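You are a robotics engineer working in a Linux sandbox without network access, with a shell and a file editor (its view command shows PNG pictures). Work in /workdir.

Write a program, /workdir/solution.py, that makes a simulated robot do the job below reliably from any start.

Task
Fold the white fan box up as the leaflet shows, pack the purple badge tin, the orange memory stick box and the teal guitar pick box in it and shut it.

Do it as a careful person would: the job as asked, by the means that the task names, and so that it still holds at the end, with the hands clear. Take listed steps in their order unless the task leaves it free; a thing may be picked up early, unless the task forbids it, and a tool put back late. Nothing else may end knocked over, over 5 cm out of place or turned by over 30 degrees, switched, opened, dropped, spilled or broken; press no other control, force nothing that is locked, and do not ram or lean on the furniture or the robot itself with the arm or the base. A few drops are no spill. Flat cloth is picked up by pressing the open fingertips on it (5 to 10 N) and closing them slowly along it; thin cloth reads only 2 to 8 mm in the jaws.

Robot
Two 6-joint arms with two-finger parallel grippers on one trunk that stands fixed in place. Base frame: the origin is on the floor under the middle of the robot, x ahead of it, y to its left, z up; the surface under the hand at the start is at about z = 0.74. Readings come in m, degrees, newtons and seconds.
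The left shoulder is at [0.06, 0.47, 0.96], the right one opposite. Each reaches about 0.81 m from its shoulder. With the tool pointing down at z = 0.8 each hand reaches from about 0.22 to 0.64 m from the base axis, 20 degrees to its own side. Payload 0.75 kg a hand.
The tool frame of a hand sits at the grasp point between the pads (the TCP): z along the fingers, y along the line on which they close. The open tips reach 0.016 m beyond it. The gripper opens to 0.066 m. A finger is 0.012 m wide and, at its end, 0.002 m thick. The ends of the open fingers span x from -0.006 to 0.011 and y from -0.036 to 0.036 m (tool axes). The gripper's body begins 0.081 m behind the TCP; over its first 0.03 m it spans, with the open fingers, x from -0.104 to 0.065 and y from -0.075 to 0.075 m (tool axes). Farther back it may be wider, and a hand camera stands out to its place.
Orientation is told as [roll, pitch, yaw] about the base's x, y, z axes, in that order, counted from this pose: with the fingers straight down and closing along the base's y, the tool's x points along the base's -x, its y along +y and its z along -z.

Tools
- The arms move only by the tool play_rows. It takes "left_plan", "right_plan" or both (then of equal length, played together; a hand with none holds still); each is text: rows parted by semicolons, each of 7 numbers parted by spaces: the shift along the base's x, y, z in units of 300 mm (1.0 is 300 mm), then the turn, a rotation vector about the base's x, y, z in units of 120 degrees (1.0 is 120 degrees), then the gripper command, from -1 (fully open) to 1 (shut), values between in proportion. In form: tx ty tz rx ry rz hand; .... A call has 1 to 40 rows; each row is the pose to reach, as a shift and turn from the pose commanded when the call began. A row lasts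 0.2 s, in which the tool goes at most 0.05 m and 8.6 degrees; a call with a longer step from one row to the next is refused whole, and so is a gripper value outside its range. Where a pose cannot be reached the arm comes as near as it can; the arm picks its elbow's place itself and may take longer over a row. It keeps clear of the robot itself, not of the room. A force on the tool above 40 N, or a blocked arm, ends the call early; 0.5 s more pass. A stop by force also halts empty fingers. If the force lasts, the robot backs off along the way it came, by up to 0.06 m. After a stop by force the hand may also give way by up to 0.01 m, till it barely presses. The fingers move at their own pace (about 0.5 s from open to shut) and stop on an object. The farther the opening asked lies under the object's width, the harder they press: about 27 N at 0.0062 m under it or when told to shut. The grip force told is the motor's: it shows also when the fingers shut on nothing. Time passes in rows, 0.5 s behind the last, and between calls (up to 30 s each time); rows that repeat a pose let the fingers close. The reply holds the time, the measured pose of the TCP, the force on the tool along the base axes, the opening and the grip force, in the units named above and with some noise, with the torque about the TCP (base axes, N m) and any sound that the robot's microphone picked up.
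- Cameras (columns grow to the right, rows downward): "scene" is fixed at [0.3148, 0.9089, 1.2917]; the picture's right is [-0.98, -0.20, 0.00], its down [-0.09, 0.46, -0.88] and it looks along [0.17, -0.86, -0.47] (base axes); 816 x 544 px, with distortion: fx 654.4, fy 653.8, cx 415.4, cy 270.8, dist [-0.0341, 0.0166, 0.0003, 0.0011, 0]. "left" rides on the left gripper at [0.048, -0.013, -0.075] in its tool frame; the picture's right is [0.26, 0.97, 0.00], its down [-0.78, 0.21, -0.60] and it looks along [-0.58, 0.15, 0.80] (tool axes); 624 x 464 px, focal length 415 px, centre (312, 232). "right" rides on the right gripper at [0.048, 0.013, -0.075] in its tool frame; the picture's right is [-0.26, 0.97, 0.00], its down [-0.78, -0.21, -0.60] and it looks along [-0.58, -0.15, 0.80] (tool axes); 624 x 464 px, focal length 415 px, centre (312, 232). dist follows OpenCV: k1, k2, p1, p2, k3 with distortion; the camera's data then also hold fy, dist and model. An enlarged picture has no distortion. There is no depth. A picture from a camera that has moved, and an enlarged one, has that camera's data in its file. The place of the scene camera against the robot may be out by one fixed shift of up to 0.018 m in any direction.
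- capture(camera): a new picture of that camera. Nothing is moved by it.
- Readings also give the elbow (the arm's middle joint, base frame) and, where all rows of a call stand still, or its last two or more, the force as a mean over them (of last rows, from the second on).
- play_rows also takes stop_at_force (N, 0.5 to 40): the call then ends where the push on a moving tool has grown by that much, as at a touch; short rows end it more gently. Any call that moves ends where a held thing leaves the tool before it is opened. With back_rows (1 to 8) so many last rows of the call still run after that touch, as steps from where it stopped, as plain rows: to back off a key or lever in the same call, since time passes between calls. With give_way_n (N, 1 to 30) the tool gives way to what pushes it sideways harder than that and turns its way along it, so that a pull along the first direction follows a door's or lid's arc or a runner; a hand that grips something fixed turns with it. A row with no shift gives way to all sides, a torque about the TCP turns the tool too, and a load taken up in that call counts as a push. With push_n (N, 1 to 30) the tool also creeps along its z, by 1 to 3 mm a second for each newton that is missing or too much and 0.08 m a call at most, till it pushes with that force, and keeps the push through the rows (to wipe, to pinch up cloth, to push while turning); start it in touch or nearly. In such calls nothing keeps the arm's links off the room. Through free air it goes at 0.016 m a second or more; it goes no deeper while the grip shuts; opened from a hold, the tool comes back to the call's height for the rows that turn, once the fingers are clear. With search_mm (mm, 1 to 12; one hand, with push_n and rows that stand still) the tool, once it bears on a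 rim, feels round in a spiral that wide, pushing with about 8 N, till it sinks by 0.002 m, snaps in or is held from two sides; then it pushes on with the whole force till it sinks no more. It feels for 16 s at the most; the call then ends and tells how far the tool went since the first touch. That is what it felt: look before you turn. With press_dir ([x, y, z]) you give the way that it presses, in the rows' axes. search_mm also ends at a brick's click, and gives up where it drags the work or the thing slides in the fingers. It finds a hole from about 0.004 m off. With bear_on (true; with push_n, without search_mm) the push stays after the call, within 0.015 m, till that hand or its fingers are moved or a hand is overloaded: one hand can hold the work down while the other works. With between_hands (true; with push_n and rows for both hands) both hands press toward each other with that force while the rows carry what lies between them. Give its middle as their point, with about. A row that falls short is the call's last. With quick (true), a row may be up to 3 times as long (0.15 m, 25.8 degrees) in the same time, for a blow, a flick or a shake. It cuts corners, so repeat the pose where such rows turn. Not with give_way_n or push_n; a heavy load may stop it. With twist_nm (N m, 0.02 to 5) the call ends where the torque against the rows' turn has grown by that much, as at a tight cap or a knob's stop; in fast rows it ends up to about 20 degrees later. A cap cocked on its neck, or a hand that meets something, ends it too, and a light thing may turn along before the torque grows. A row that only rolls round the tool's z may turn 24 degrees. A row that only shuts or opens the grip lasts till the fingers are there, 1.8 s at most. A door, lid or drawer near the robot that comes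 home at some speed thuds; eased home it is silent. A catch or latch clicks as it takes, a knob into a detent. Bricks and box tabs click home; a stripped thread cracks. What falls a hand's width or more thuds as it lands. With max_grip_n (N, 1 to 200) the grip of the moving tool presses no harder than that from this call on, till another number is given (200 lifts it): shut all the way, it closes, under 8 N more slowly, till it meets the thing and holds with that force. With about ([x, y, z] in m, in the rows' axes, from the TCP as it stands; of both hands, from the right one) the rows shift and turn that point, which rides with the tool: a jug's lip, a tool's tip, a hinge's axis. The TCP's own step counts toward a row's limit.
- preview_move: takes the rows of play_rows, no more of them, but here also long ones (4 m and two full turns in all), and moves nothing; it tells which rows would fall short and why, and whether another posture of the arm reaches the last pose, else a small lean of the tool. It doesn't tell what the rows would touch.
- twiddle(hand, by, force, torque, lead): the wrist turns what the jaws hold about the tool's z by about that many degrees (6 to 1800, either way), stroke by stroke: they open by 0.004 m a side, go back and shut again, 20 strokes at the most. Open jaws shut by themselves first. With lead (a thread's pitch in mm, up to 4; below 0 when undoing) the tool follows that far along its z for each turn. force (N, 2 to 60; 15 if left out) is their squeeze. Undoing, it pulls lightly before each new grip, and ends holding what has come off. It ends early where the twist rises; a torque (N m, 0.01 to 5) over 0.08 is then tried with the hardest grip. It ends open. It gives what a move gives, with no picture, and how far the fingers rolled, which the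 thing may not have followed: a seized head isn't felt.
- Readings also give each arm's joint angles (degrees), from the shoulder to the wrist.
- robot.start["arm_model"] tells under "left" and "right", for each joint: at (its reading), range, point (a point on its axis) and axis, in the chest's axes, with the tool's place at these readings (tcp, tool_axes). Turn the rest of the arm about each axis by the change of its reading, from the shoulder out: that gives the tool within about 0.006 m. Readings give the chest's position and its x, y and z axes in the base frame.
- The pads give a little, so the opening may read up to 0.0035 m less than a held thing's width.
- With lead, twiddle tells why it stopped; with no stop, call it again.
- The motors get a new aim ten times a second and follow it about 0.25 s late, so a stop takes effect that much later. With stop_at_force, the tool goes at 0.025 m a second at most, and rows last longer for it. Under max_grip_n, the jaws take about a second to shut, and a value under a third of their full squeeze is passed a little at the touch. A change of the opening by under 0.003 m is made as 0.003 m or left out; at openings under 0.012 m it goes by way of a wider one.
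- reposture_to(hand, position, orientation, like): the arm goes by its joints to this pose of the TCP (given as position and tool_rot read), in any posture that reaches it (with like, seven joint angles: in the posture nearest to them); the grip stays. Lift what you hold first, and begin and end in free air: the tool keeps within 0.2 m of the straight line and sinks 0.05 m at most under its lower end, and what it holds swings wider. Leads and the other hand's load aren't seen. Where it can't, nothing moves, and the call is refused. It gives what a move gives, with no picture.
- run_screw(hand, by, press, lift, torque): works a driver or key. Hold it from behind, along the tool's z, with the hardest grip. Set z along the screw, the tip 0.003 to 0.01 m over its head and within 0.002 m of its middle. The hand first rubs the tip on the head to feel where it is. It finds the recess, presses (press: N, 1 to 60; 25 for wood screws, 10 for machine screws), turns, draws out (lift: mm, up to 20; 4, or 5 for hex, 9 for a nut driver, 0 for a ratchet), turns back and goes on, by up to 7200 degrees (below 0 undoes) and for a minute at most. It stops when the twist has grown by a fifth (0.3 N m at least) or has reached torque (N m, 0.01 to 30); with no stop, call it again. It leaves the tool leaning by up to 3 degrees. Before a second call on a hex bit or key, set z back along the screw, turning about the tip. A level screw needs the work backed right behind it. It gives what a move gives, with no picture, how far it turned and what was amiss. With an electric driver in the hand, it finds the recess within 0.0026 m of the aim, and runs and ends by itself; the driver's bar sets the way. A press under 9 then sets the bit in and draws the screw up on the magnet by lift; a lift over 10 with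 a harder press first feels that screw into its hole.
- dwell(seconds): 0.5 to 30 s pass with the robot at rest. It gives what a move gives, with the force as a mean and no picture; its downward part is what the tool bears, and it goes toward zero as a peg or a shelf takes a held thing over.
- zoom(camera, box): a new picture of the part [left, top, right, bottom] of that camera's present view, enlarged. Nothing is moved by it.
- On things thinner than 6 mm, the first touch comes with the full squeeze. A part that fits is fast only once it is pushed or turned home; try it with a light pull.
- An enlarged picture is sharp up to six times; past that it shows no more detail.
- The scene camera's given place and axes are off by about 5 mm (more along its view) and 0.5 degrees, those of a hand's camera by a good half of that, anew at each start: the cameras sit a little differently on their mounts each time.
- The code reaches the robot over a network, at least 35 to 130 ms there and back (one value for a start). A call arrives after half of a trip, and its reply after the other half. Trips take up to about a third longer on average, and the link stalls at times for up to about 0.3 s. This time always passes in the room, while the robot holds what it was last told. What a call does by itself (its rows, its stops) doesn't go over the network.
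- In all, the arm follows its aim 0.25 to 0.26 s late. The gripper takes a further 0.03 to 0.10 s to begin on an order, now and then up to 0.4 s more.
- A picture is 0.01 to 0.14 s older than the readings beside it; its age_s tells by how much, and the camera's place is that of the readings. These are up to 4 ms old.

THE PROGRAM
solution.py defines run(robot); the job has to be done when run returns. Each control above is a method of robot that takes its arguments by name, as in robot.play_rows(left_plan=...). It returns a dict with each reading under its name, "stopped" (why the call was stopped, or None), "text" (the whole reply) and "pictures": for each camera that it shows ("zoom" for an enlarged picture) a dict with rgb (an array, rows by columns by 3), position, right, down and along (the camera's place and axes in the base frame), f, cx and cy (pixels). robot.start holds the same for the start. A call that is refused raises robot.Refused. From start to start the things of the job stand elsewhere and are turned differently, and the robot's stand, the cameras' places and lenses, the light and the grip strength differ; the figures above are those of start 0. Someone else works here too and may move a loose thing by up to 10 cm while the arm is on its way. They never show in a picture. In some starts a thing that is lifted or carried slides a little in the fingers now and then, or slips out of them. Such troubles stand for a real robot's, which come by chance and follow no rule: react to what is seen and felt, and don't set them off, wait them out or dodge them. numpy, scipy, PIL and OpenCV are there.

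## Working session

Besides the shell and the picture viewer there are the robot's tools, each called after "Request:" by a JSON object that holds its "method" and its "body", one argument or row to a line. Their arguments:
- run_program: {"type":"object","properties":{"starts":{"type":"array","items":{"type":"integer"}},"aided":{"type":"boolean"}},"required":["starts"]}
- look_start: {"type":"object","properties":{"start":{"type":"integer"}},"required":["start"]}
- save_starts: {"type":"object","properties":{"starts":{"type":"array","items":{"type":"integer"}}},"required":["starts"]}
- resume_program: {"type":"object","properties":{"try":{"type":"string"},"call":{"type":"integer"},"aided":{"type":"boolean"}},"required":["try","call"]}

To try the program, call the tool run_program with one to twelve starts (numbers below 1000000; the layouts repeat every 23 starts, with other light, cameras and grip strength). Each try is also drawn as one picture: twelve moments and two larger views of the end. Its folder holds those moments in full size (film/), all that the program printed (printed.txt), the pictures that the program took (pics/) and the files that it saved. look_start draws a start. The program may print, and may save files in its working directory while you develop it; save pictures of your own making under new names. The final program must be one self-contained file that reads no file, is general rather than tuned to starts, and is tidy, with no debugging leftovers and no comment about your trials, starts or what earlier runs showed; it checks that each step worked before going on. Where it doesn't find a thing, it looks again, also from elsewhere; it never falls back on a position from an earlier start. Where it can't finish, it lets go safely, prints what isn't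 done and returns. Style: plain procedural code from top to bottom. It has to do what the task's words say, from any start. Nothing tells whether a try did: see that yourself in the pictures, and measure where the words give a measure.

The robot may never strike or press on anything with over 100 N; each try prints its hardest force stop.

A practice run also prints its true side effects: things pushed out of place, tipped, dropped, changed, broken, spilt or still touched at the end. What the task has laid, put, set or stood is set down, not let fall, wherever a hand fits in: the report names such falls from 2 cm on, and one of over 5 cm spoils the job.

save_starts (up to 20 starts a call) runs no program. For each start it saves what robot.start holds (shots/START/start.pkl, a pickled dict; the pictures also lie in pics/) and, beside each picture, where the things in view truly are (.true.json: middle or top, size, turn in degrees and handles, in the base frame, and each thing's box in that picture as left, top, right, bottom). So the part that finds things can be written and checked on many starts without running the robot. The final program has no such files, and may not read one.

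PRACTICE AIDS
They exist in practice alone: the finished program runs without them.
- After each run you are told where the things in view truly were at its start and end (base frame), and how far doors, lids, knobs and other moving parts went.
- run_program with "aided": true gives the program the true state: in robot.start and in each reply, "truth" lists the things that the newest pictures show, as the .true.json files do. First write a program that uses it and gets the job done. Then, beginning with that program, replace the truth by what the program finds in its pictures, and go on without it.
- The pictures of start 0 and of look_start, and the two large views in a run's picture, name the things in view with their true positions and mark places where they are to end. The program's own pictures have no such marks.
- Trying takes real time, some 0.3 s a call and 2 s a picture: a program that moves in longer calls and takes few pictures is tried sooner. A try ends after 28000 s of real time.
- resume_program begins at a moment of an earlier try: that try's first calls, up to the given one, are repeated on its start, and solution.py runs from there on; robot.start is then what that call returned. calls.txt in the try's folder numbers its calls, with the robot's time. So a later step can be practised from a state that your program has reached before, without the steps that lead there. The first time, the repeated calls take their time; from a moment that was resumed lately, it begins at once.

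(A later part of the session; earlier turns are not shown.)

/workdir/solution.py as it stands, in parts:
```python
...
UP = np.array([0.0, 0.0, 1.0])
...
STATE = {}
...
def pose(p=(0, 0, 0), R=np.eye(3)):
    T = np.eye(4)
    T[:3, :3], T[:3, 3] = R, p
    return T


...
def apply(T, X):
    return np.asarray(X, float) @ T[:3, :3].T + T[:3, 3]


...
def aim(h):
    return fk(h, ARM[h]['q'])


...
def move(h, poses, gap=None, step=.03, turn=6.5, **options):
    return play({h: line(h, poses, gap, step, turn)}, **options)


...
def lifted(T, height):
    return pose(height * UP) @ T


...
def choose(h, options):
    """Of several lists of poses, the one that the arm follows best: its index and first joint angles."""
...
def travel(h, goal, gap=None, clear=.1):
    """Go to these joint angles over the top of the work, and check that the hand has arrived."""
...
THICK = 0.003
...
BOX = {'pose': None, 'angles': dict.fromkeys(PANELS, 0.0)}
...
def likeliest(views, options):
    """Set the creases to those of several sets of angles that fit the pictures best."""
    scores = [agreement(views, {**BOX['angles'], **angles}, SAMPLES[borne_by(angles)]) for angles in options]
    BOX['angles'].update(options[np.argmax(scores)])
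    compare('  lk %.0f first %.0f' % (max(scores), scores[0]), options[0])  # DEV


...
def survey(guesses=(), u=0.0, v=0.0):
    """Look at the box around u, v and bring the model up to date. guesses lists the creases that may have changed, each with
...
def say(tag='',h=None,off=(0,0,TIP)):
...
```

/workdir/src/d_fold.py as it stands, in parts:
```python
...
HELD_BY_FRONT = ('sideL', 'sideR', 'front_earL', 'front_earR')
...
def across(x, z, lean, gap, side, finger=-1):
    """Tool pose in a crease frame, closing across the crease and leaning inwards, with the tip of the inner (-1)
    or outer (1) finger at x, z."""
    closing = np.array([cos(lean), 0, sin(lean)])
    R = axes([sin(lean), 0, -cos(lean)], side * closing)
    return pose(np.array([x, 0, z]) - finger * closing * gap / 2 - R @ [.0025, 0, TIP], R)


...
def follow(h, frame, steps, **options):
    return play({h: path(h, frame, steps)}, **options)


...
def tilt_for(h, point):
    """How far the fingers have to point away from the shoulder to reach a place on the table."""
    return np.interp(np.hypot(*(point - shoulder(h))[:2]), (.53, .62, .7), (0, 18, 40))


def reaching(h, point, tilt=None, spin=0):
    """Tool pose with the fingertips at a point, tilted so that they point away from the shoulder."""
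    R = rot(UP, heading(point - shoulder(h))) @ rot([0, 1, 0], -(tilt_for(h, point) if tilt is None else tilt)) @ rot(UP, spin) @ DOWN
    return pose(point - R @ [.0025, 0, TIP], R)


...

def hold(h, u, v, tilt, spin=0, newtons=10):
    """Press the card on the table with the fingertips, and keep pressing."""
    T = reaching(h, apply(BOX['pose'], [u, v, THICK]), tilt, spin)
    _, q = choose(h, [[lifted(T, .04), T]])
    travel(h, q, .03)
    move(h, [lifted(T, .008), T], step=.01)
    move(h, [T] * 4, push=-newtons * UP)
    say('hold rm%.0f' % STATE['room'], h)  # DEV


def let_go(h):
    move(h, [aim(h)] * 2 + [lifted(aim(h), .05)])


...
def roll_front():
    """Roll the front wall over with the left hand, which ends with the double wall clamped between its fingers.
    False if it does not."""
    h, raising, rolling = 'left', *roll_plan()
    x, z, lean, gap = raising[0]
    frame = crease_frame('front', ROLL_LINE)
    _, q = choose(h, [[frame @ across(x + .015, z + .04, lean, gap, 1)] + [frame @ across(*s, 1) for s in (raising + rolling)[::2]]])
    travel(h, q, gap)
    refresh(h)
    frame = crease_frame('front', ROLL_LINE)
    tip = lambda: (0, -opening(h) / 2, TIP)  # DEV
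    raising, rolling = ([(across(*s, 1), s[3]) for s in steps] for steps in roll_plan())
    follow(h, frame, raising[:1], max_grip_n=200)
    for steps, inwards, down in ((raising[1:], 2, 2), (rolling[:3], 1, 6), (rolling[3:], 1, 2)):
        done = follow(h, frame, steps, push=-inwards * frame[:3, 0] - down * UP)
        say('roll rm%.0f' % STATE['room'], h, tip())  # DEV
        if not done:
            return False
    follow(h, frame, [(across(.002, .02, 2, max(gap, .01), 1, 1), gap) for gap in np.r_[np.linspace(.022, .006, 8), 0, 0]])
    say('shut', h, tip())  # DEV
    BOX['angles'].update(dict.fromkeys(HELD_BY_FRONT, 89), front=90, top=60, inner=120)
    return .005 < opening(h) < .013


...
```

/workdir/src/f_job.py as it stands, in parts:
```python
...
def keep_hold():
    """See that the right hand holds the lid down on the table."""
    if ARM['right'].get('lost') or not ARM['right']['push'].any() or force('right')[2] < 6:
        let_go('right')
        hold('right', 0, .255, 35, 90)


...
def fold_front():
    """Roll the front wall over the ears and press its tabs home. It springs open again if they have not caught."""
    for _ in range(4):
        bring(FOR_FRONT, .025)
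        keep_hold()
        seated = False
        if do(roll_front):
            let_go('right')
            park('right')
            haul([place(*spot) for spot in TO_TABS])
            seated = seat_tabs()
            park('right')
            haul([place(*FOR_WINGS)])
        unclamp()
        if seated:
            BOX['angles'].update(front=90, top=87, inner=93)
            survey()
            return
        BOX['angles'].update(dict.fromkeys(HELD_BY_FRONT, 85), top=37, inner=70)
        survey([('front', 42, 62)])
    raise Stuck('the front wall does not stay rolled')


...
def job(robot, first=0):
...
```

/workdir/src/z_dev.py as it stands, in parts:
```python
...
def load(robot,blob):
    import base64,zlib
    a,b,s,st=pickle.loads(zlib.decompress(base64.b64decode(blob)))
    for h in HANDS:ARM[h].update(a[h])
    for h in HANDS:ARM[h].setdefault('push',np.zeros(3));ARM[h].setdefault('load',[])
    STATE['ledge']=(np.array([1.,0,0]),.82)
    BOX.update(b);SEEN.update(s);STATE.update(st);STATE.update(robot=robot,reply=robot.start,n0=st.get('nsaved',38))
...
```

Request:
{"method": "run_program", "body": {
  "starts": [14,15,18],
  "aided": true
}}

```text
start 14: the program ran to its end; ended at 913 s after 549 calls; force stops 7, the hardest at 55 N; side effects: fan box right side is still touched; picture: runs/095_start14/film.png
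truly, at the start (base frame, m): white fan box middle [0.319, 0.133, 0.741], turned -73.0 degrees; purple badge tin middle [0.589, -0.166, 0.758], turned 64.0 degrees; white fan box inside top [0.32, 0.134, 0.743], turned -73.0 degrees; orange memory stick box middle [0.539, -0.102, 0.757], turned 45.0 degrees; teal guitar pick box middle [0.468, -0.066, 0.757], turned 61.0 degrees; white fan box front wall middle [0.231, 0.107, 0.741], turned to -0.0 degrees (shut 90.0, open 0.0); white fan box wall top middle [0.206, 0.099, 0.741], turned to -0.0 degrees (shut 90.0, open 0.0); white fan box right front ear middle [0.26, 0.002, 0.741], turned to -0.0 degrees (shut 90.0, open 0.0); white fan box right side middle [0.35, 0.029, 0.741], turned to 0.0 degrees (shut 90.0, open 0.0); white fan box inner wall middle [0.182, 0.092, 0.741], turned to -0.0 degrees (shut 90.0, open 0.0); white fan box left front ear middle [0.197, 0.21, 0.741], turned to -0.0 degrees (shut 90.0, open 0.0); white fan box back wall middle [0.407, 0.16, 0.741], turned to -0.0 degrees (shut 90.0, open 0.0); white fan box left side middle [0.287, 0.238, 0.741], turned to 0.0 degrees (shut 90.0, open 0.0); white fan box right back ear middle [0.438, 0.055, 0.741], turned to 0.0 degrees (shut 90.0, open 0.0); brown goods board middle [0.533, -0.11, 0.744], turned 52.0 degrees; white fan box left back ear middle [0.375, 0.264, 0.741], turned to 0.0 degrees (shut 90.0, open 0.0)
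truly, at the end (base frame, m): white fan box middle [0.272, 0.31, 0.742], turned 175.0 degrees; purple badge tin middle [0.589, -0.166, 0.758], turned 64.0 degrees; white fan box inside top [0.271, 0.308, 0.743], turned 175.0 degrees; orange memory stick box middle [0.539, -0.102, 0.757], turned 45.0 degrees; teal guitar pick box middle [0.468, -0.066, 0.757], turned 61.0 degrees; white fan box inner wall middle [0.279, 0.396, 0.803], turned to 43.1 degrees (shut 90.0, open 0.0); white fan box wall top middle [0.28, 0.407, 0.781], turned to 25.5 degrees (shut 90.0, open 0.0); white fan box left front ear middle [0.342, 0.373, 0.77], turned to 82.6 degrees (shut 90.0, open 0.0); white fan box front wall middle [0.279, 0.393, 0.76], turned to 53.0 degrees (shut 90.0, open 0.0); white fan box right front ear middle [0.218, 0.384, 0.766], turned to 83.8 degrees (shut 90.0, open 0.0); white fan box left side middle [0.363, 0.302, 0.764], turned to 76.2 degrees (shut 90.0, open 0.0); white fan box left back ear middle [0.332, 0.235, 0.769], turned to 81.7 degrees (shut 90.0, open 0.0); white fan box right side middle [0.183, 0.318, 0.764], turned to 84.9 degrees (shut 90.0, open 0.0); white fan box right back ear middle [0.202, 0.247, 0.766], turned to 82.5 degrees (shut 90.0, open 0.0); white fan box back wall middle [0.263, 0.219, 0.742], turned to 0.3 degrees (shut 90.0, open 0.0); white fan box lid middle [0.255, 0.133, 0.742], turned to -0.4 degrees (shut 90.0, open 0.0)
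truly, parts that move: white fan box front wall turns from 90 (shut) to 0 (open) degrees: -0 at the start, -0.1 to 92.3 on the way, 53 at the end; white fan box wall top turns from 90 (shut) to 0 (open) degrees: -0 at the start, -0 to 58.1 on the way, 25.5 at the end; white fan box right front ear turns from 90 (shut) to 0 (open) degrees: -0 at the start, -27.7 to 156.8 on the way, 83.8 at the end; white fan box right side turns from 90 (shut) to 0 (open) degrees: 0 at the start, 0 to 149.2 on the way, 84.9 at the end; white fan box inner wall turns from 90 (shut) to 0 (open) degrees: -0 at the start, -0 to 79.5 on the way, 43.1 at the end; white fan box left front ear turns from 90 (shut) to 0 (open) degrees: -0 at the start, -28.3 to 154.5 on the way, 82.6 at the end; white fan box back wall turns from 90 (shut) to 0 (open) degrees: -0 at the start, -0.5 to 13.7 on the way, 0.3 at the end; white fan box left side turns from 90 (shut) to 0 (open) degrees: 0 at the start, 0 to 149.4 on the way, 76.2 at the end
Stopped: the front wall does not stay rolled. Not done: fold front, pack goods, fold wings, fold tuck, shut.

start 15: the program ran to its end; ended at 1239 s after 718 calls; force stops 1, the hardest at 49 N; side effects: none; picture: runs/095_start15/film.png
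truly, at the start (base frame, m): white fan box middle [0.525, 0.224, 0.741], turned -5.0 degrees; purple badge tin middle [0.422, -0.064, 0.758], turned -166.0 degrees; white fan box inside top [0.526, 0.225, 0.743], turned -5.0 degrees; orange memory stick box middle [0.405, -0.142, 0.757], turned 175.0 degrees; teal guitar pick box middle [0.423, -0.22, 0.757], turned -169.0 degrees; brown goods board middle [0.415, -0.142, 0.744], turned -178.0 degrees; white fan box left side middle [0.417, 0.232, 0.741], turned to 0.0 degrees (shut 90.0, open 0.0); white fan box left front ear middle [0.409, 0.138, 0.741], turned to -0.0 degrees (shut 90.0, open 0.0); white fan box inner wall middle [0.514, 0.081, 0.741], turned to 0.0 degrees (shut 90.0, open 0.0); white fan box left back ear middle [0.424, 0.323, 0.741], turned to 0.0 degrees (shut 90.0, open 0.0); white fan box wall top middle [0.516, 0.106, 0.741], turned to -0.0 degrees (shut 90.0, open 0.0); yellow kids t-shirt middle [0.683, -0.235, 0.772], its own corners (two of the hem, then the upper outer ends) [[0.604, -0.24, 0.741], [0.676, -0.231, 0.741], [0.732, -0.334, 0.741], [0.628, -0.159, 0.741]], the middle of its top edge [0.767, -0.258, 0.745], 20% lying open; white fan box front wall middle [0.518, 0.132, 0.741], turned to -0.0 degrees (shut 90.0, open 0.0); white fan box back wall middle [0.533, 0.315, 0.741], turned to -0.0 degrees (shut 90.0, open 0.0); white fan box left lid wing middle [0.442, 0.412, 0.741], turned to 0.0 degrees (shut 90.0, open 0.0); white fan box lid middle [0.54, 0.401, 0.741], turned to 0.0 degrees (shut 90.0, open 0.0)
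truly, at the end (base frame, m): white fan box middle [0.394, 0.176, 0.741], turned -17.0 degrees; white fan box left back ear middle [0.354, 0.257, 0.764], turned to 89.3 degrees (shut 90.0, open 0.0); white fan box left lid wing middle [0.316, 0.204, 0.771], turned to 89.1 degrees (shut 90.0, open 0.0); white fan box left side middle [0.311, 0.202, 0.764], turned to 89.2 degrees (shut 90.0, open 0.0); white fan box back wall middle [0.414, 0.243, 0.764], turned to 87.1 degrees (shut 90.0, open 0.0); white fan box lid middle [0.396, 0.183, 0.787], turned to 92.0 degrees (shut 90.0, open 0.0); white fan box wall top middle [0.374, 0.113, 0.787], turned to 83.1 degrees (shut 90.0, open 0.0); white fan box lid flap middle [0.377, 0.121, 0.77], turned to 87.4 degrees (shut 90.0, open 0.0); white fan box inner wall middle [0.375, 0.117, 0.765], turned to 95.9 degrees (shut 90.0, open 0.0); white fan box right lid wing middle [0.472, 0.157, 0.771], turned to 93.1 degrees (shut 90.0, open 0.0); white fan box front wall middle [0.373, 0.11, 0.764], turned to 89.4 degrees (shut 90.0, open 0.0); white fan box right side middle [0.477, 0.151, 0.764], turned to 89.0 degrees (shut 90.0, open 0.0)
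truly, parts that move: white fan box left side turns from 90 (shut) to 0 (open) degrees: 0 at the start, 0 to 147.1 on the way, 89.2 at the end; white fan box left front ear turns from 90 (shut) to 0 (open) degrees: -0 at the start, -21.9 to 156.4 on the way, 89.6 at the end; white fan box inner wall turns from 90 (shut) to 0 (open) degrees: 0 at the start, -0.1 to 115.5 on the way, 95.9 at the end; white fan box left back ear turns from 90 (shut) to 0 (open) degrees: 0 at the start, -22.1 to 156 on the way, 89.3 at the end; white fan box wall top turns from 90 (shut) to 0 (open) degrees: -0 at the start, -0 to 85.3 on the way, 83.1 at the end; white fan box front wall turns from 90 (shut) to 0 (open) degrees: -0 at the start, -0.1 to 91.2 on the way, 89.4 at the end; white fan box back wall turns from 90 (shut) to 0 (open) degrees: -0 at the start, -0.8 to 90.6 on the way, 87.1 at the end; white fan box left lid wing turns from 90 (shut) to 0 (open) degrees: 0 at the start, 0 to 165.4 on the way, 89.1 at the end
The box is folded, packed and shut.

start 18: the program ran to its end; ended at 1084 s after 649 calls; force stops 1, the hardest at 50 N; side effects: none; picture: runs/095_start18/film.png
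truly, at the start (base frame, m): white fan box middle [0.434, 0.281, 0.741], turned -68.0 degrees; purple badge tin middle [0.448, -0.175, 0.758], turned 38.0 degrees; white fan box inside top [0.435, 0.282, 0.743], turned -68.0 degrees; orange memory stick box middle [0.433, -0.096, 0.757], turned 19.0 degrees; teal guitar pick box middle [0.385, -0.032, 0.757], turned 35.0 degrees; brown goods board middle [0.424, -0.1, 0.744], turned 26.0 degrees; white fan box left side middle [0.394, 0.382, 0.741], turned to 0.0 degrees (shut 90.0, open 0.0); white fan box front wall middle [0.348, 0.247, 0.741], turned to -0.0 degrees (shut 90.0, open 0.0); white fan box left front ear middle [0.306, 0.348, 0.741], turned to -0.0 degrees (shut 90.0, open 0.0); white fan box wall top middle [0.324, 0.238, 0.741], turned to -0.0 degrees (shut 90.0, open 0.0); white fan box left back ear middle [0.479, 0.416, 0.741], turned to 0.0 degrees (shut 90.0, open 0.0); white fan box back wall middle [0.519, 0.315, 0.741], turned to -0.0 degrees (shut 90.0, open 0.0); white fan box inner wall middle [0.301, 0.228, 0.741], turned to 0.0 degrees (shut 90.0, open 0.0); white fan box right front ear middle [0.386, 0.145, 0.741], turned to -0.0 degrees (shut 90.0, open 0.0); white fan box right side middle [0.474, 0.179, 0.741], turned to 0.0 degrees (shut 90.0, open 0.0); white fan box right back ear middle [0.559, 0.213, 0.741], turned to 0.0 degrees (shut 90.0, open 0.0)
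truly, at the end (base frame, m): white fan box middle [0.384, 0.177, 0.741], turned -18.0 degrees; white fan box left back ear middle [0.346, 0.258, 0.764], turned to 89.4 degrees (shut 90.0, open 0.0); white fan box left lid wing middle [0.307, 0.205, 0.77], turned to 89.4 degrees (shut 90.0, open 0.0); white fan box left side middle [0.302, 0.203, 0.764], turned to 89.0 degrees (shut 90.0, open 0.0); white fan box back wall middle [0.406, 0.244, 0.764], turned to 87.7 degrees (shut 90.0, open 0.0); white fan box lid middle [0.386, 0.183, 0.787], turned to 91.6 degrees (shut 90.0, open 0.0); white fan box left front ear middle [0.309, 0.132, 0.764], turned to 89.6 degrees (shut 90.0, open 0.0); white fan box wall top middle [0.364, 0.114, 0.787], turned to 82.2 degrees (shut 90.0, open 0.0); white fan box lid flap middle [0.367, 0.122, 0.77], turned to 87.9 degrees (shut 90.0, open 0.0); white fan box inner wall middle [0.366, 0.118, 0.765], turned to 96.8 degrees (shut 90.0, open 0.0); white fan box right lid wing middle [0.463, 0.156, 0.77], turned to 91.6 degrees (shut 90.0, open 0.0); white fan box front wall middle [0.363, 0.111, 0.764], turned to 89.4 degrees (shut 90.0, open 0.0); white fan box right side middle [0.467, 0.151, 0.764], turned to 89.0 degrees (shut 90.0, open 0.0)
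truly, parts that move: white fan box left side turns from 90 (shut) to 0 (open) degrees: 0 at the start, 0 to 146.8 on the way, 89 at the end; white fan box front wall turns from 90 (shut) to 0 (open) degrees: -0 at the start, -0.1 to 92.3 on the way, 89.4 at the end; white fan box left front ear turns from 90 (shut) to 0 (open) degrees: -0 at the start, -20.6 to 153.5 on the way, 89.6 at the end; white fan box wall top turns from 90 (shut) to 0 (open) degrees: -0 at the start, -0 to 84.9 on the way, 82.2 at the end; white fan box left back ear turns from 90 (shut) to 0 (open) degrees: 0 at the start, -20.7 to 155.1 on the way, 89.4 at the end; white fan box back wall turns from 90 (shut) to 0 (open) degrees: -0 at the start, -0.9 to 90.6 on the way, 87.7 at the end; white fan box inner wall turns from 90 (shut) to 0 (open) degrees: 0 at the start, 0 to 121.2 on the way, 96.8 at the end; white fan box right front ear turns from 90 (shut) to 0 (open) degrees: -0 at the start, -23.7 to 156.5 on the way, 89.6 at the end
The box is folded, packed and shut.
```

```bash
cd /workdir; cut -c1-190 runs/095_start14/log.txt | sed -n '1,12p;/== fold_ears/,$p' | head -120
```

```text
ledge 46 0.8400000000000001
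blank None 280 0.8142857142857143
ENDED None
NOT THERE left 0
left 0.77 [ 0.   -0.15  0.3   0.72 -1.27  0.24] [ 3.31 -1.52  3.48  3.21 -0.25 -0.24]
scene 0.77 [-3.19 -2.1   8.72  1.24  6.71  4.81]
== get_ready t59 box 319 133 -73 
SAVED t1 call 26
  mt 0.05/5 0.87/29 0.88/29 sv 0.88 []  |pe 2 2 -0.5
brought 2.5 t71 box 305 268 -78 
r0.98/1 nudge t88 @[55 -19] | tip [78 195 5] err [-3 1 -2] F [-7 -8 3] gap 66/0N
  mt 0.86/3 sv 0.86 []  |pe -0 3 -0.3
== fold_ears t491 box 369 331 159 sR=83 feR=84 beL=83 beR=83
SAVED t3 call 270
ENDED None
ENDED None
hold rm4 t500 @[3 -1] | tip [1 254 14] err [0 0 0] F [1 9 8] gap 30/0N
r0.98/3 r0.98/0 I 0>57 rm25 an17 (52/7) t511 T=21 I=26 @[4 1] | tip [-1 -112 4] err [1 -6 -0] F [5 -8 25] gap 49/9N
  mt 0.87/3 sv 0.87 [87.] I=13 |pe -1 -1 -0.7 TRUE T=5(0) I=7(13)
ENDED None
ENDED None
hold rm5 t526 @[1 -2] | tip [2 254 14] err [0 0 0] F [0 9 7] gap 30/0N
r0.98/4 r0.98/1 I 13>68 rm24 an18 (59/9) t536 T=14 I=52 @[3 1] | tip [-1 -104 4] err [2 -2 1] F [8 -4 29] gap 51/9N
ENDED stopped in row 2 (left hand): the force on the tool passed its limit a
  mt 0.87/2 sv 0.86 [105.] I=27 |pe -1 -1 -0.7 TRUE I=22(27) T=6(2)
ENDED None
ENDED None
hold rm5 t553 @[1 -1] | tip [2 254 14] err [0 0 0] F [-1 9 9] gap 30/0N
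r0.90/4 r0.97/1 I 30>88 rm25 an25 (60/8) t562 T=16 I=78 @[4 1] | tip [-0 -98 4] err [2 1 -1] F [10 -2 26] gap 39/0N
  mt 0.87/2 sv 0.82 [65.] I=42 |pe -0 -0 0.1 TRUE I=39(42)
ENDED None
ENDED None
hold rm6 t577 @[1 -3] | tip [2 254 14] err [0 0 0] F [-1 9 9] gap 30/0N
r0.96/5 r0.96/0 strip rm23 t591 T=58 I=80 @[3 1] | tip [-1 -115 4] err [1 -4 1] F [10 -7 32] gap 5/24N
  mt 0.88/2 sv 0.88 [84.] T=26 |pe -1 -0 0.1
ENDED None
ENDED None
hold rm7 t605 @[1 -3] | tip [2 254 14] err [0 0 0] F [-0 9 8] gap 30/0N
r0.96/4 r0.84/2 F 3>49 rm25 an4 (54/9) t615 F=41 T=51 I=50 @[4 1] | tip [-0 -67 4] err [2 -1 1] F [12 -4 32] gap 50/8N
ENDED stopped in row 2 (left hand): the force on the tool passed its limit a
  mt 0.85/1 sv 0.86 [110.] F=12 |pe -2 0 0.1
ENDED None
ENDED None
hold rm7 t634 @[2 -3] | tip [1 253 14] err [0 0 0] F [-1 9 10] gap 30/0N
r0.94/5 r1.00/2 F 16>65 rm25 an12 (60/8) t644 F=58 T=38 @[3 1] | tip [-1 -60 4] err [1 -2 0] F [7 -3 25] gap 52/8N
  mt 0.82/1 sv 0.86 [115.] F=26 |pe -2 -0 -0.0
ENDED None
ENDED None
hold rm8 t660 @[2 -3] | tip [4 254 14] err [0 0 0] F [-1 10 8] gap 30/0N
r0.97/5 r0.98/0 F 30>76 rm25 an15 (49/3) t669 feL=88 F=80 @[3 1] | tip [-1 -53 4] err [2 3 -1] F [12 -1 27] gap 44/0N
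  mt 0.83/0 sv 0.88 [155.] F=39 |pe -1 -1 -0.2
== crease_front t676 box 379 355 158 F=39 T=27 I=44
SAVED t4 call 404
r0.96/3 wall t692 sL=89 @[4 1] | tip [-86 0 21] err [1 0 -2] F [-9 -0 0] gap 2/24N
carried rm25 t696 sL=86 @[4 -0] | tip [-90 -1 79] err [2 -1 -4] F [-0 1 -4] gap 28/0N
  mt 0.88/2 sv 0.89 []  |pe -3 -0 -0.5
brought t698 box 367 312 156 sL=86 feL=83
ENDED None
ENDED None
hold rm1 t708 @[3 -4] | tip [2 253 14] err [0 0 0] F [-0 9 9] gap 30/0N
r0.74/6 roll rm24 t716 feL=95 feR=94 F=91 T=33 @[3 1] | tip [-36 -62 54] err [1 -3 -1] F [-6 -8 -1] gap 23/0N
roll rm24 t718 feL=99 feR=97 F=91 T=47 @[3 1] | tip [-36 -60 52] err [1 -7 10] F [6 -5 25] gap 22/5N
ENDED stopped in row 6 (left hand): the force on the tool passed its limit a
roll rm24 t719 feL=90 feR=90 F=88 T=35 @[-2 1] | tip [-41 -65 54] err [0 0 0] F [5 0 3] gap 20/0N
  mt 0.85/5  mt 0.82/1 sv 0.68 [-13.] F=22 |pe -3 -1 -0.4 TRUE I=44(70)
ENDED None
ENDED None
hold rm2 t738 I=44 @[4 -1] | tip [3 254 14] err [0 0 0] F [-1 9 7] gap 30/0N
r0.37/3 MOVED
  mt 0.86/3 sv 0.73 [10.] F=30 |pe -2 -0 -0.4 TRUE I=44(69) T=27(36) F=49(30)
r0.49/3 roll rm22 t753 feL=99 feR=99 F=92 T=27 I=44 @[3 2] TILT 1 | tip [-35 -69 47] err [3 -10 -2] F [-6 -10 -2] gap 22/0N
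roll rm22 t755 feL=105 feR=105 F=92 T=27 I=44 @[3 3] | tip [-35 -68 46] err [2 -15 5] F [1 -8 13] gap 21/1N
ENDED stopped in row 8 (left hand): the force on the tool passed its limit a
roll rm22 t757 feL=89 feR=89 F=87 T=27 I=44 @[-3 3] | tip [-42 -72 48] err [0 0 0] F [5 -1 0] gap 23/0N
  mt 0.33/7 0.83/39 0.83/39  mt 0.83/0 sv 0.70 [23.] F=33 |pe -3 -1 -0.9 TRUE I=44(68) T=27(35)
r0.64/1 wall t785 sL=90 feL=87 F=52 T=27 I=44 @[3 2] | tip [-87 0 21] err [-0 0 -2] F [-9 0 -0] gap 2/24N
carried rm25 t789 sL=86 F=52 T=27 I=44 @[5 3] | tip [-92 -0 79] err [1 -0 -4] F [0 -0 -4] gap 28/0N
  mt 0.69/2 0.69/2 0.69/2 sv 0.69 []  |pe -4 -2 -0.9 TRUE I=44(68) T=27(35)
brought t791 box 365 309 157 sR=81
ENDED None
ENDED None
hold rm1 t803 I=44 @[4 -1] | tip [1 254 14] err [0 0 0] F [-1 9 7] gap 30/0N
r0.45/4 MOVED
  mt 0.72/3 sv 0.72 []  |pe -2 -1 -1.0 TRUE I=44(68) T=27(35) F=52(35)
r0.49/2 roll rm24 t819 feL=100 feR=96 F=91 T=27 I=44 @[3 2] TILT 1 | tip [-35 -68 49] err [2 -10 -1] F [-6 -11 -3] gap 22/0N
roll rm24 t820 feL=107 feR=101 F=92 T=27 I=44 @[2 3] | tip [-36 -69 46] err [1 -15 5] F [1 -9 13] gap 20/1N
ENDED stopped in row 8 (left hand): the force on the tool passed its limit a
roll rm24 t822 feL=89 F=87 T=27 I=44 @[-4 3] | tip [-44 -71 47] err [0 0 0] F [1 -1 1] gap 22/0N
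  mt 0.32/9 0.81/38 0.81/38  mt 0.82/1 sv 0.68 [8.] F=34 |pe -3 -2 -0.1 TRUE I=44(68) T=27(35)
r0.64/1 wall t850 sL=90 feL=87 F=52 T=27 I=44 @[3 2] | tip [-86 0 21] err [0 0 -2] F [-9 1 0] gap 2/24N
carried rm25 t854 F=52 T=27 I=44 @[4 2] | tip [-92 -0 81] err [1 -0 -2] F [-0 -0 -5] gap 28/0N
  mt 0.70/0 0.70/1 0.70/0 sv 0.68 []  |pe -4 -2 -0.1 TRUE I=44(68) T=27(35)
brought t856 box 366 310 156 feL=84
ENDED None
ENDED None
hold rm1 t868 I=44 @[4 -1] | tip [2 254 14] err [0 0 0] F [-1 8 7] gap 30/0N
r0.50/4 roll rm24 t877 feL=104 feR=98 F=92 T=27 I=44 @[4 2] TILT 1 | tip [-36 -69 48] err [2 -11 -2] F [-6 -10 -2] gap 23/0N
roll rm24 t878 feL=113 feR=103 F=92 T=27 I=44 @[2 2] | tip [-36 -69 46] err [1 -16 4] F [0 -9 13] gap 23/1N
ENDED stopped in row 7 (left hand): the force on the tool passed its limit a
roll rm24 t880 sL=76 feL=96 feR=92 F=89 T=27 I=44 @[-1 3] | tip [-41 -71 47] err [0 0 0] F [6 -1 2] gap 22/0N
  mt 0.01/4 0.06/116 0.11/158 LOST
TEXT heard: thud
  mt 0.03/4 0.71/91 0.70/91  mt 0.83/4 sv 0.64 [13.] F=52 |pe -3 -0 -0.4 TRUE I=43(69) T=26(36)
Stopped: the front wall does not stay rolled. Not done: fold front, pack goods, fold wings, fold tuck, shut.
Traceback (most recent call last):
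  File "solution.py", line 1998, in job
    step()
    ~~~~^^
  File "solution.py", line 1876, in fold_front
    raise Stuck('the front wall does not stay rolled')
<run_path>.Stuck: the front wall does not stay rolled
SAVED tX call 541
SAVED state call 549
```

View /workdir/runs/095_start14/film.png

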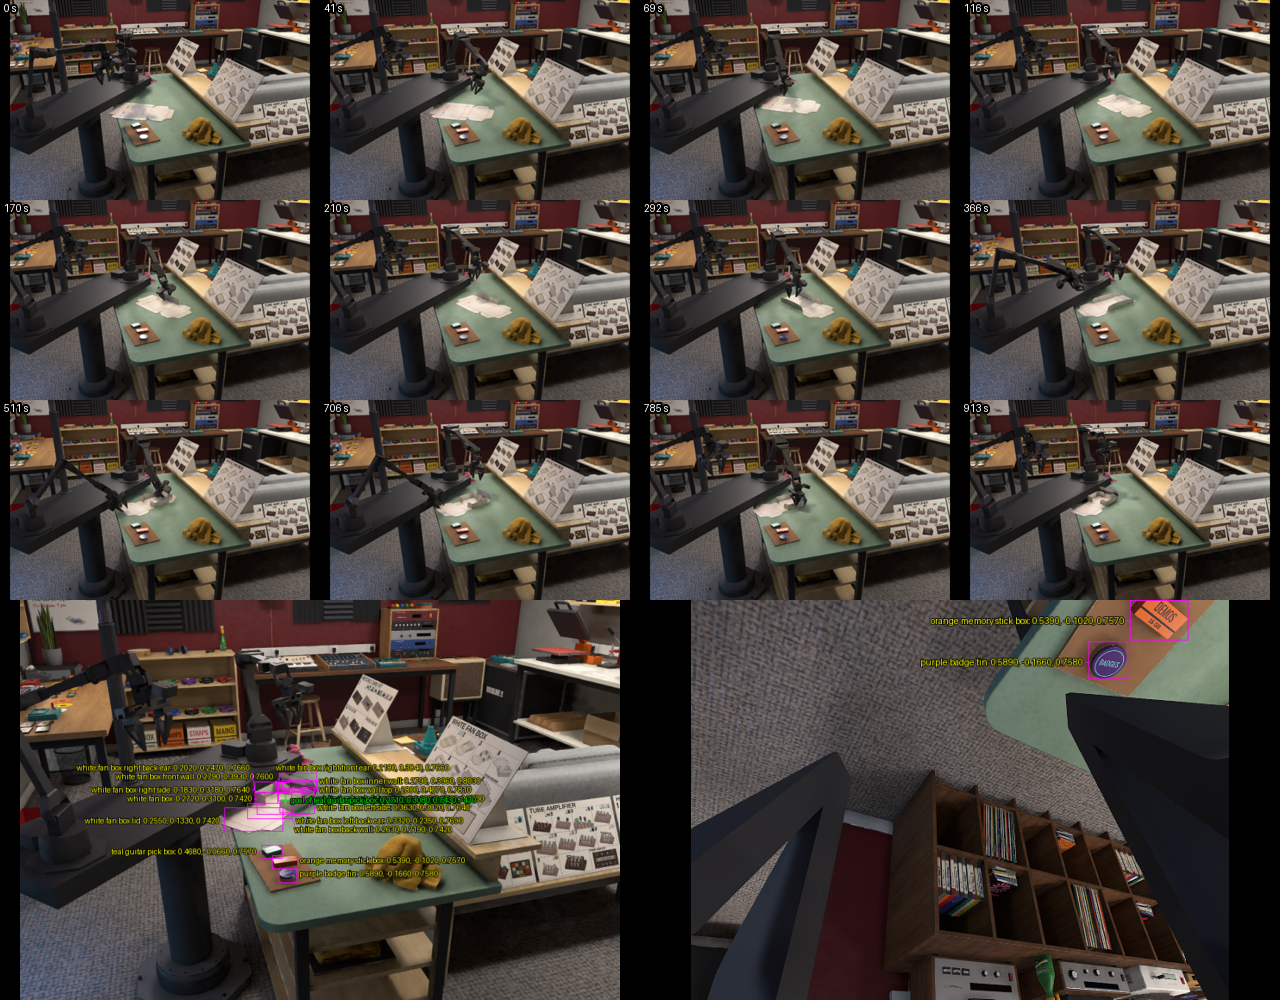

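```bash
cd /workdir; python3 - <<'E'
import pickle,numpy as np
np.set_printoptions(precision=3,suppress=True)
C=pickle.load(open('runs/095_start14/calls.pkl','rb'))
n=0
for c,hs,txt,pl,op in C:
    if 'reach' in txt and n<3 and c>200:
        n+=1;print(c,pl,hs['right'][0][:3,3],hs['right'][1][:3,3]);print(txt[:1500])
print('-----')
for c,hs,txt,pl,op in C[-16:]:print(c,pl,hs['left'][1][:3,3],hs['left'][2],hs['right'][1][:3,3],hs['right'][2],[l for l in txt.split('\n') if l.startswith(('stopped','heard'))])
E
cut -c1-190 runs/095_start14/log.txt | sed -n '12,60p'
```

```text
211 ['right'] [0.275 0.066 0.77 ] [0.272 0.06  0.762]
time_s: 377.7
left_position: [0.3588, 0.388, 0.9261]
left_tool_rot: [-1.1, 0.6, -105.8]
left_ft_force: [0.1, 0.4, -0.3]
left_wrist_torque: [0.01, 0.01, 0.0]
left_finger_gap: 0.066
left_grip_force: 0.1
left_joint angles: [15.8, -2.4, 0.0, 119.5, -0.7, 64.1, -89.7]
left_elbow: [0.1051, 0.457, 1.262]
right_position: [0.272, 0.0602, 0.7617]
right_tool_rot: [-33.4, -2.6, 155.0]
right_ft_force: [-3.4, -7.7, 6.2]
right_wrist_torque: [-0.26, 0.04, -0.01]
right_finger_gap: 0.0297
right_grip_force: 0.1
right_joint angles: [68.0, 42.9, 0.0, 91.9, 2.2, 11.8, -88.2]
right_elbow: [0.153, -0.2401, 1.1391]
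right hand out of reach, approached as far as the arm can: row 5 (row 5: the arm would meet the robot's body; short by 0.01 m and 0.0 degrees)
right joints allow a turn about the tool's z of: [260.0, 0.0]
chest position: [-0.0001, -0.0, 0.96]
chest axes: [[1.0, 0.0, 0.0001], [0.0, 1.0, 0.0001], [-0.0001, -0.0001, 1.0]]
stops so far: 1, the hardest at 41 N
212 ['right'] [0.273 0.064 0.766] [0.272 0.06  0.762]
time_s: 378.5
left_position: [0.3588, 0.388, 0.9261]
left_tool_rot: [-1.1, 0.6, -105.8]
left_ft_force: [0.6, 0.0, -0.7]
left_wrist_torque: [0.0, -0.02, 0.02]
left_finger_gap: 0.066
left_grip_force: 0.2
left_joint angles: [15.8, -2.4, 0.0, 119.5, -0.7, 64.1, -89.7]
left_elbow: [0.1051, 0.457, 1.262]
right_position: [0.272, 0.0603, 0.7617]
right_tool_rot: [-33.4, -2.6, 155.0]
right_ft_force: [-2.6, -7.1, 8.0]
right_wrist_torque: [-0.24, 0.1, -0.03]
right_finger_gap: 0.0297
right_grip_force: 0.1
right_joint angles: [68.0, 42.9, 0.0, 91.9, 2.2, 11.8, -88.2]
right_elbow: [0.153, -0.2401, 1.1391]
right hand out of reach, approached as far as the arm can: row 1 (row 1: the arm would meet the robot's body; short by 0.023 m and 2.0 degrees)
right joints allow a turn about the tool's z of: [260.0, 0.0]
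chest position: [-0.0, -0.0, 0.96]
chest axes: [[1.0, 0.0, 0.0001], [0.0, 1.0, 0.0001], [-0.0001, -0.0001, 1.0]]
stops so far: 1, the hardest at 41 N
227 ['right'] [0.273 0.073 0.767] [0.274 0.067 0.761]
time_s: 409.7
left_position: [0.316, 0.2779, 0.9243]
left_tool_rot: [0.9, 1.4, -31.1]
left_ft_force: [3.8, -3.7, -1.7]
left_wrist_torque: [-0.06, -0.02, 0.01]
left_finger_gap: 0.0656
left_grip_force: 0.1
left_joint angles: [37.4, -0.3, 0.0, 117.4, -0.8, 64.4, 6.5]
left_elbow: [0.1061, 0.435, 1.2599]
right_position: [0.274, 0.0673, 0.7615]
right_tool_rot: [-33.2, -2.3, 155.1]
right_ft_force: [-2.6, -9.0, 8.3]
right_wrist_torque: [-0.28, 0.15, -0.02]
right_finger_gap: 0.0297
right_grip_force: 0.0
right_joint angles: [68.2, 43.9, 0.0, 89.6, 0.6, 13.2, -86.8]
right_elbow: [0.1527, -0.237, 1.1351]
right hand out of reach, approached as far as the arm can: row 5 (row 5: the arm would meet the robot's body; short by 0.009 m and 0.0 degrees)
right joints allow a turn about the tool's z of: [260.0, 0.0]
chest position: [-0.0001, -0.0001, 0.96]
chest axes: [[1.0, 0.0, 0.0001], [0.0, 1.0, 0.0001], [-0.0001, -0.0001, 1.0]]
stops so far: 1, the hardest at 41 N
-----
526 ['left'] [0.435 0.379 0.793] [ 9.3  6.8 -1.8] [0.268 0.064 0.761] [-2.8 -6.8  7.4] []
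527 ['left'] [0.435 0.378 0.794] [ 3.6  8.2 13.3] [0.268 0.064 0.761] [-1.8 -5.7  7.2] []
528 ['left'] [0.439 0.374 0.802] [-4.8  2.9  1.6] [0.267 0.065 0.762] [-0.5 -2.3  1.9] ['stopped in row 7 (left hand): the force on the tool passed its limit at 51 N (the readings are from after the stop); the commanded pose is now the measured one']
529 ['left'] [0.439 0.376 0.802] [-1.64  1.38  1.66] [0.267 0.065 0.762] [-1.19 -1.27  1.62] []
530 ['left'] [0.436 0.378 0.876] [ 0.7  0.6 -6.1] [0.267 0.065 0.762] [-1.4 -1.8  3. ] []
531 ['left'] [0.299 0.35  0.923] [ 5.8 -1.2 -1.2] [0.266 0.065 0.762] [-1.5 -1.1  2. ] []
533 ['left'] [0.299 0.35  0.924] [ 0.8  1.1 -3.8] [0.266 0.065 0.762] [-2.4  0.   0.5] []
536 ['left'] [0.283 0.36  0.96 ] [ 0.3 -0.7 -4.5] [0.266 0.065 0.762] [-0.6 -0.4  0. ] ['heard: thud']
539 ['left'] [0.208 0.377 0.961] [ 4.7 -3.   0.4] [0.267 0.065 0.762] [-0.4  1.3 -0.1] []
542 ['left'] [0.207 0.376 0.961] [ 3.52 -1.78  0.11] [0.267 0.065 0.762] [-0.45 -0.62  0.22] []
543 ['left'] [0.206 0.378 1.01 ] [ 0.9 -1.  -3.6] [0.267 0.065 0.762] [0.5 1.  0.1] []
544 ['left'] [0.298 0.353 1.049] [-4.1  2.2 -2.4] [0.267 0.065 0.762] [-0.3 -0.3  1. ] []
545 ['right'] [0.298 0.352 1.049] [-3.13  2.24 -2.8 ] [0.268 0.067 0.765] [ 1.44  5.14 -0.87] []
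546 ['right'] [0.298 0.352 1.049] [-3.   2.7 -3.1] [0.267 0.064 0.809] [-0.1 -0.9 -4.8] []
547 ['right'] [0.299 0.352 1.05 ] [-2.4  0.9 -1.4] [ 0.327 -0.35   1.168] [ 0.7  1.1 -4.1] []
549 ['right'] [0.299 0.352 1.05 ] [-1.9  1.9 -0.6] [ 0.325 -0.35   1.167] [5.2 2.4 5.5] []
  mt 0.86/3 sv 0.86 []  |pe -0 3 -0.3
brought 2.5 t92 box 298 209 -108 
  mt 0.12/6 0.91/28 0.91/29 sv 0.91 []  |pe 1 3 -0.4
brought 2.5 t104 box 394 320 -109 
  mt 0.90/6 0.90/6 0.90/6 sv 0.90 []  |pe 1 3 -0.1
brought 2.5 t116 box 407 339 -109 
r1.00/0 r1.00/0 sL 0>51 rm25 an9 (54/10) t130 sL=48 @[-1 -3] | tip [-78 2 4] err [-0 -1 1] F [-3 -10 32] gap 50/8N
  mt 0.92/1 sv 0.91 [128.] sL=19 |pe 2 4 -0.2
r1.00/0 r0.95/0 sL 19>75 rm25 an18 (59/9) t148 sL=75 @[-2 -3] | tip [-70 1 5] err [-1 -2 1] F [-6 -10 26] gap 47/8N
  mt 0.89/8 0.90/8 0.89/8 sv 0.90 [154.] sL=35 |pe 2 3 0.1
r0.91/1 r0.99/0 sL 35>126 rm25 an23 (48/2) t167 sL=137 @[-1 -3] | tip [-65 1 5] err [-0 -2 0] F [-5 -8 26] gap 14/7N
  mt 0.91/3 sv 0.91 [134.] sL=71 |pe 1 3 0.0
r0.95/0 r1.00/0 sL 71>165 rm25 an42 (49/0) t186 sL=149 feL=-27 beL=-28 @[-3 -1] | tip [-54 1 8] err [-10 -2 5] F [-7 -10 31] gap 14/12N
  mt 0.95/1 sv 0.78 [28.] sL=82 |pe 2 2 -0.0 TRUE feL=-10(0) beL=-10(0)
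r0.80/1 r0.82/0 sL 82>165 rm25 an42 (47/0) t204 sL=149 feL=-28 beL=-28 @[-3 -3] | tip [-55 2 8] err [-11 -0 5] F [-10 -10 29] gap 14/13N
  mt 0.93/1 sv 0.78 [30.] sL=85 |pe 2 2 -0.1 TRUE feL=-10(0) beL=-10(0)
r0.98/2 r0.99/0 sR 0>51 rm25 an11 (55/9) t221 sR=49 beL=-10 @[-1 -4] | tip [77 0 4] err [0 -2 -0] F [4 -9 29] gap 50/9N
ENDED stopped in row 2 (left hand): the force on the tool passed its limit a
  mt 0.72/1 0.72/2 0.72/1 sv 0.78 [130.] sR=20 |pe 1 5 -0.2 TRUE feL=-10(0) beL=-10(0)
r0.99/0 r0.96/0 sR 20>71 rm25 an12 (53/9) t243 sR=72 beL=-10 @[-3 -5] | tip [73 2 4] err [-2 -0 0] F [3 -9 25] gap 43/9N
  mt 0.74/11 0.74/12 0.77/12 sv 0.73 [83.] sR=34 |pe 1 4 -0.1 TRUE feL=-10(0) beL=-10(0)
r0.80/0 r0.95/0 sR 34>125 rm25 an22 (48/4) t262 sR=135 feL=-10 beL=-10 @[-1 -4] | tip [66 -0 4] err [0 -3 -1] F [5 -10 27] gap 14/2N
  mt 0.74/4 sv 0.74 [123.] sR=70 |pe 1 3 -0.0 TRUE feL=-10(0) beL=-10(0)
r0.97/0 r0.97/1 sR 70>165 rm25 an42 (49/0) t281 sR=146 feL=-10 feR=-19 beL=-10 beR=-19 @[1 -3] | tip [55 1 9] err [11 -1 6] F [7 -14 35] gap 14/13N
  mt 0.71/1 0.71/1 0.71/1 sv 0.62 [67.] sR=80 |pe 2 4 -0.8 TRUE feR=-6(0) feL=-10(0) beR=-6(0) beL=-10(0)
r0.78/0 r0.81/1 sR 80>165 rm25 an42 (47/0) t301 sR=149 feL=-10 feR=-28 beL=-10 beR=-28 @[1 -2] | tip [53 1 7] err [10 -1 5] F [8 -12 32] gap 14/12N
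  mt 0.72/2 0.71/2 0.72/2 sv 0.61 [67.] sR=84 |pe 2 3 0.1 TRUE feR=-9(0) feL=-10(0) beR=-9(0) beL=-10(0)
== raise_sides t308 box 424 342 -110 sL=85 sR=84 feL=-10 feR=-9 beL=-10 beR=-9
SAVED t2 call 178
r0.79/1 wall t316 sL=90 feL=-10 beL=-10 beR=-9 @[-1 -4] | tip [-86 -1 22] err [0 -1 -1] F [-2 7 0] gap 2/24N
carried rm25 t323 feL=-10 beL=-10 beR=-9 @[3 0] | tip [-92 0 80] err [1 0 -3] F [0 -1 -4] gap 28/0N
  mt 0.66/2 0.66/2 0.66/2 sv 0.66 []  |pe -3 2 -0.8 TRUE feR=-9(0) feL=-10(0) beR=-9(0) beL=-10(0)
brought t325 box 368 311 158 
  mt 0.90/1 sv 0.85 [35. 48. 16. 31.] feL=-10 feR=-10 beL=-10 beR=-10 |pe -3 1 -0.9
right 0.85 [ 0.   -0.21  0.04 -2.08 -1.61 -1.86] [ 2.28  0.61  0.09 -1.13  3.06  2.44]
waists [0.26 0.88] 0.6
ENDED None
ENDED None
hold rm1 t378 @[3 -3] | tip [3 255 14] err [0 0 0] F [-0 8 8] gap 30/0N
r0.93/4   mt 0.82/4 sv 0.83 [30.] beL=83 |pe -3 -1 -0.5
ENDED None
ENDED None
hold rm2 t410 @[3 -3] | tip [2 254 14] err [0 0 0] F [-1 8 8] gap 30/0N
r0.95/2   mt 0.86/5 sv 0.83 [43.] beR=84 |pe -5 -0 -0.5
ENDED None
ENDED None
hold rm3 t440 @[5 -2] | tip [2 254 14] err [0 0 0] F [0 8 7] gap 30/0N
r0.72/2   mt 0.88/3 sv 0.89 [32.] feL=83 |pe -3 -1 -0.1
ENDED None
```

```bash
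cd /workdir; python3 - <<'E'
p='src/d_fold.py';s=open(p).read()
old=s[s.index("def hold(h, u, v"):s.index("def let_go(")]
new='''def hold_lid():
    """Press the lid's end on the table with the right hand's fingertips, and keep pressing."""
    point = apply(BOX['pose'], [0, .255, THICK])
    T = reaching('right', point, max(tilt_for('right', point) + 1, 20), 90)
    _, q = choose('right', [[lifted(T, .04), T]])
    travel('right', q, .03)
    move('right', [lifted(T, .008), T], step=.01)
    move('right', [T] * 4, push=-10 * UP)
    say('hold rm%.0f' % STATE['room'], 'right')  # DEV


'''
s=s.replace(old,new)
s=s.replace('''        if not done:
            return False
    follow(h, frame, [(across(.002''','''        if not done:
            move(h, [aim(h) @ pose([0, 0, -.08])], .026, step=.015)
            return False
    follow(h, frame, [(across(.002''')
open(p,'w').write(s)
p='src/f_job.py';s=open(p).read()
s=s.replace("hold('right', 0, .255, 35, 90)","hold_lid()")
s=s.replace('''        BOX['angles'].update(dict.fromkeys(HELD_BY_FRONT, 85), top=37, inner=70)
        survey([('front', 42, 62)])
''','''        BOX['angles'].update(dict.fromkeys(HELD_BY_FRONT, 85), top=32, inner=57)
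        likeliest(survey([('front', 50, 50)]), [dict(front=f, top=t, inner=i) for f in range(36, 63, 3)
                                                for t, i in ((27, 44), (30, 52), (33, 61), (37, 70))])
''')
open(p,'w').write(s)
E
cat > dev/m2.py <<'E'
def main(robot):
    STATE['tail']=70
    job(robot,2)
E
python3 dev/build.py dev/m2.py runs/095_start14/t2.pkl; python3 dev/lint.py solution.py | grep undefined
```

```text
(no output)
```

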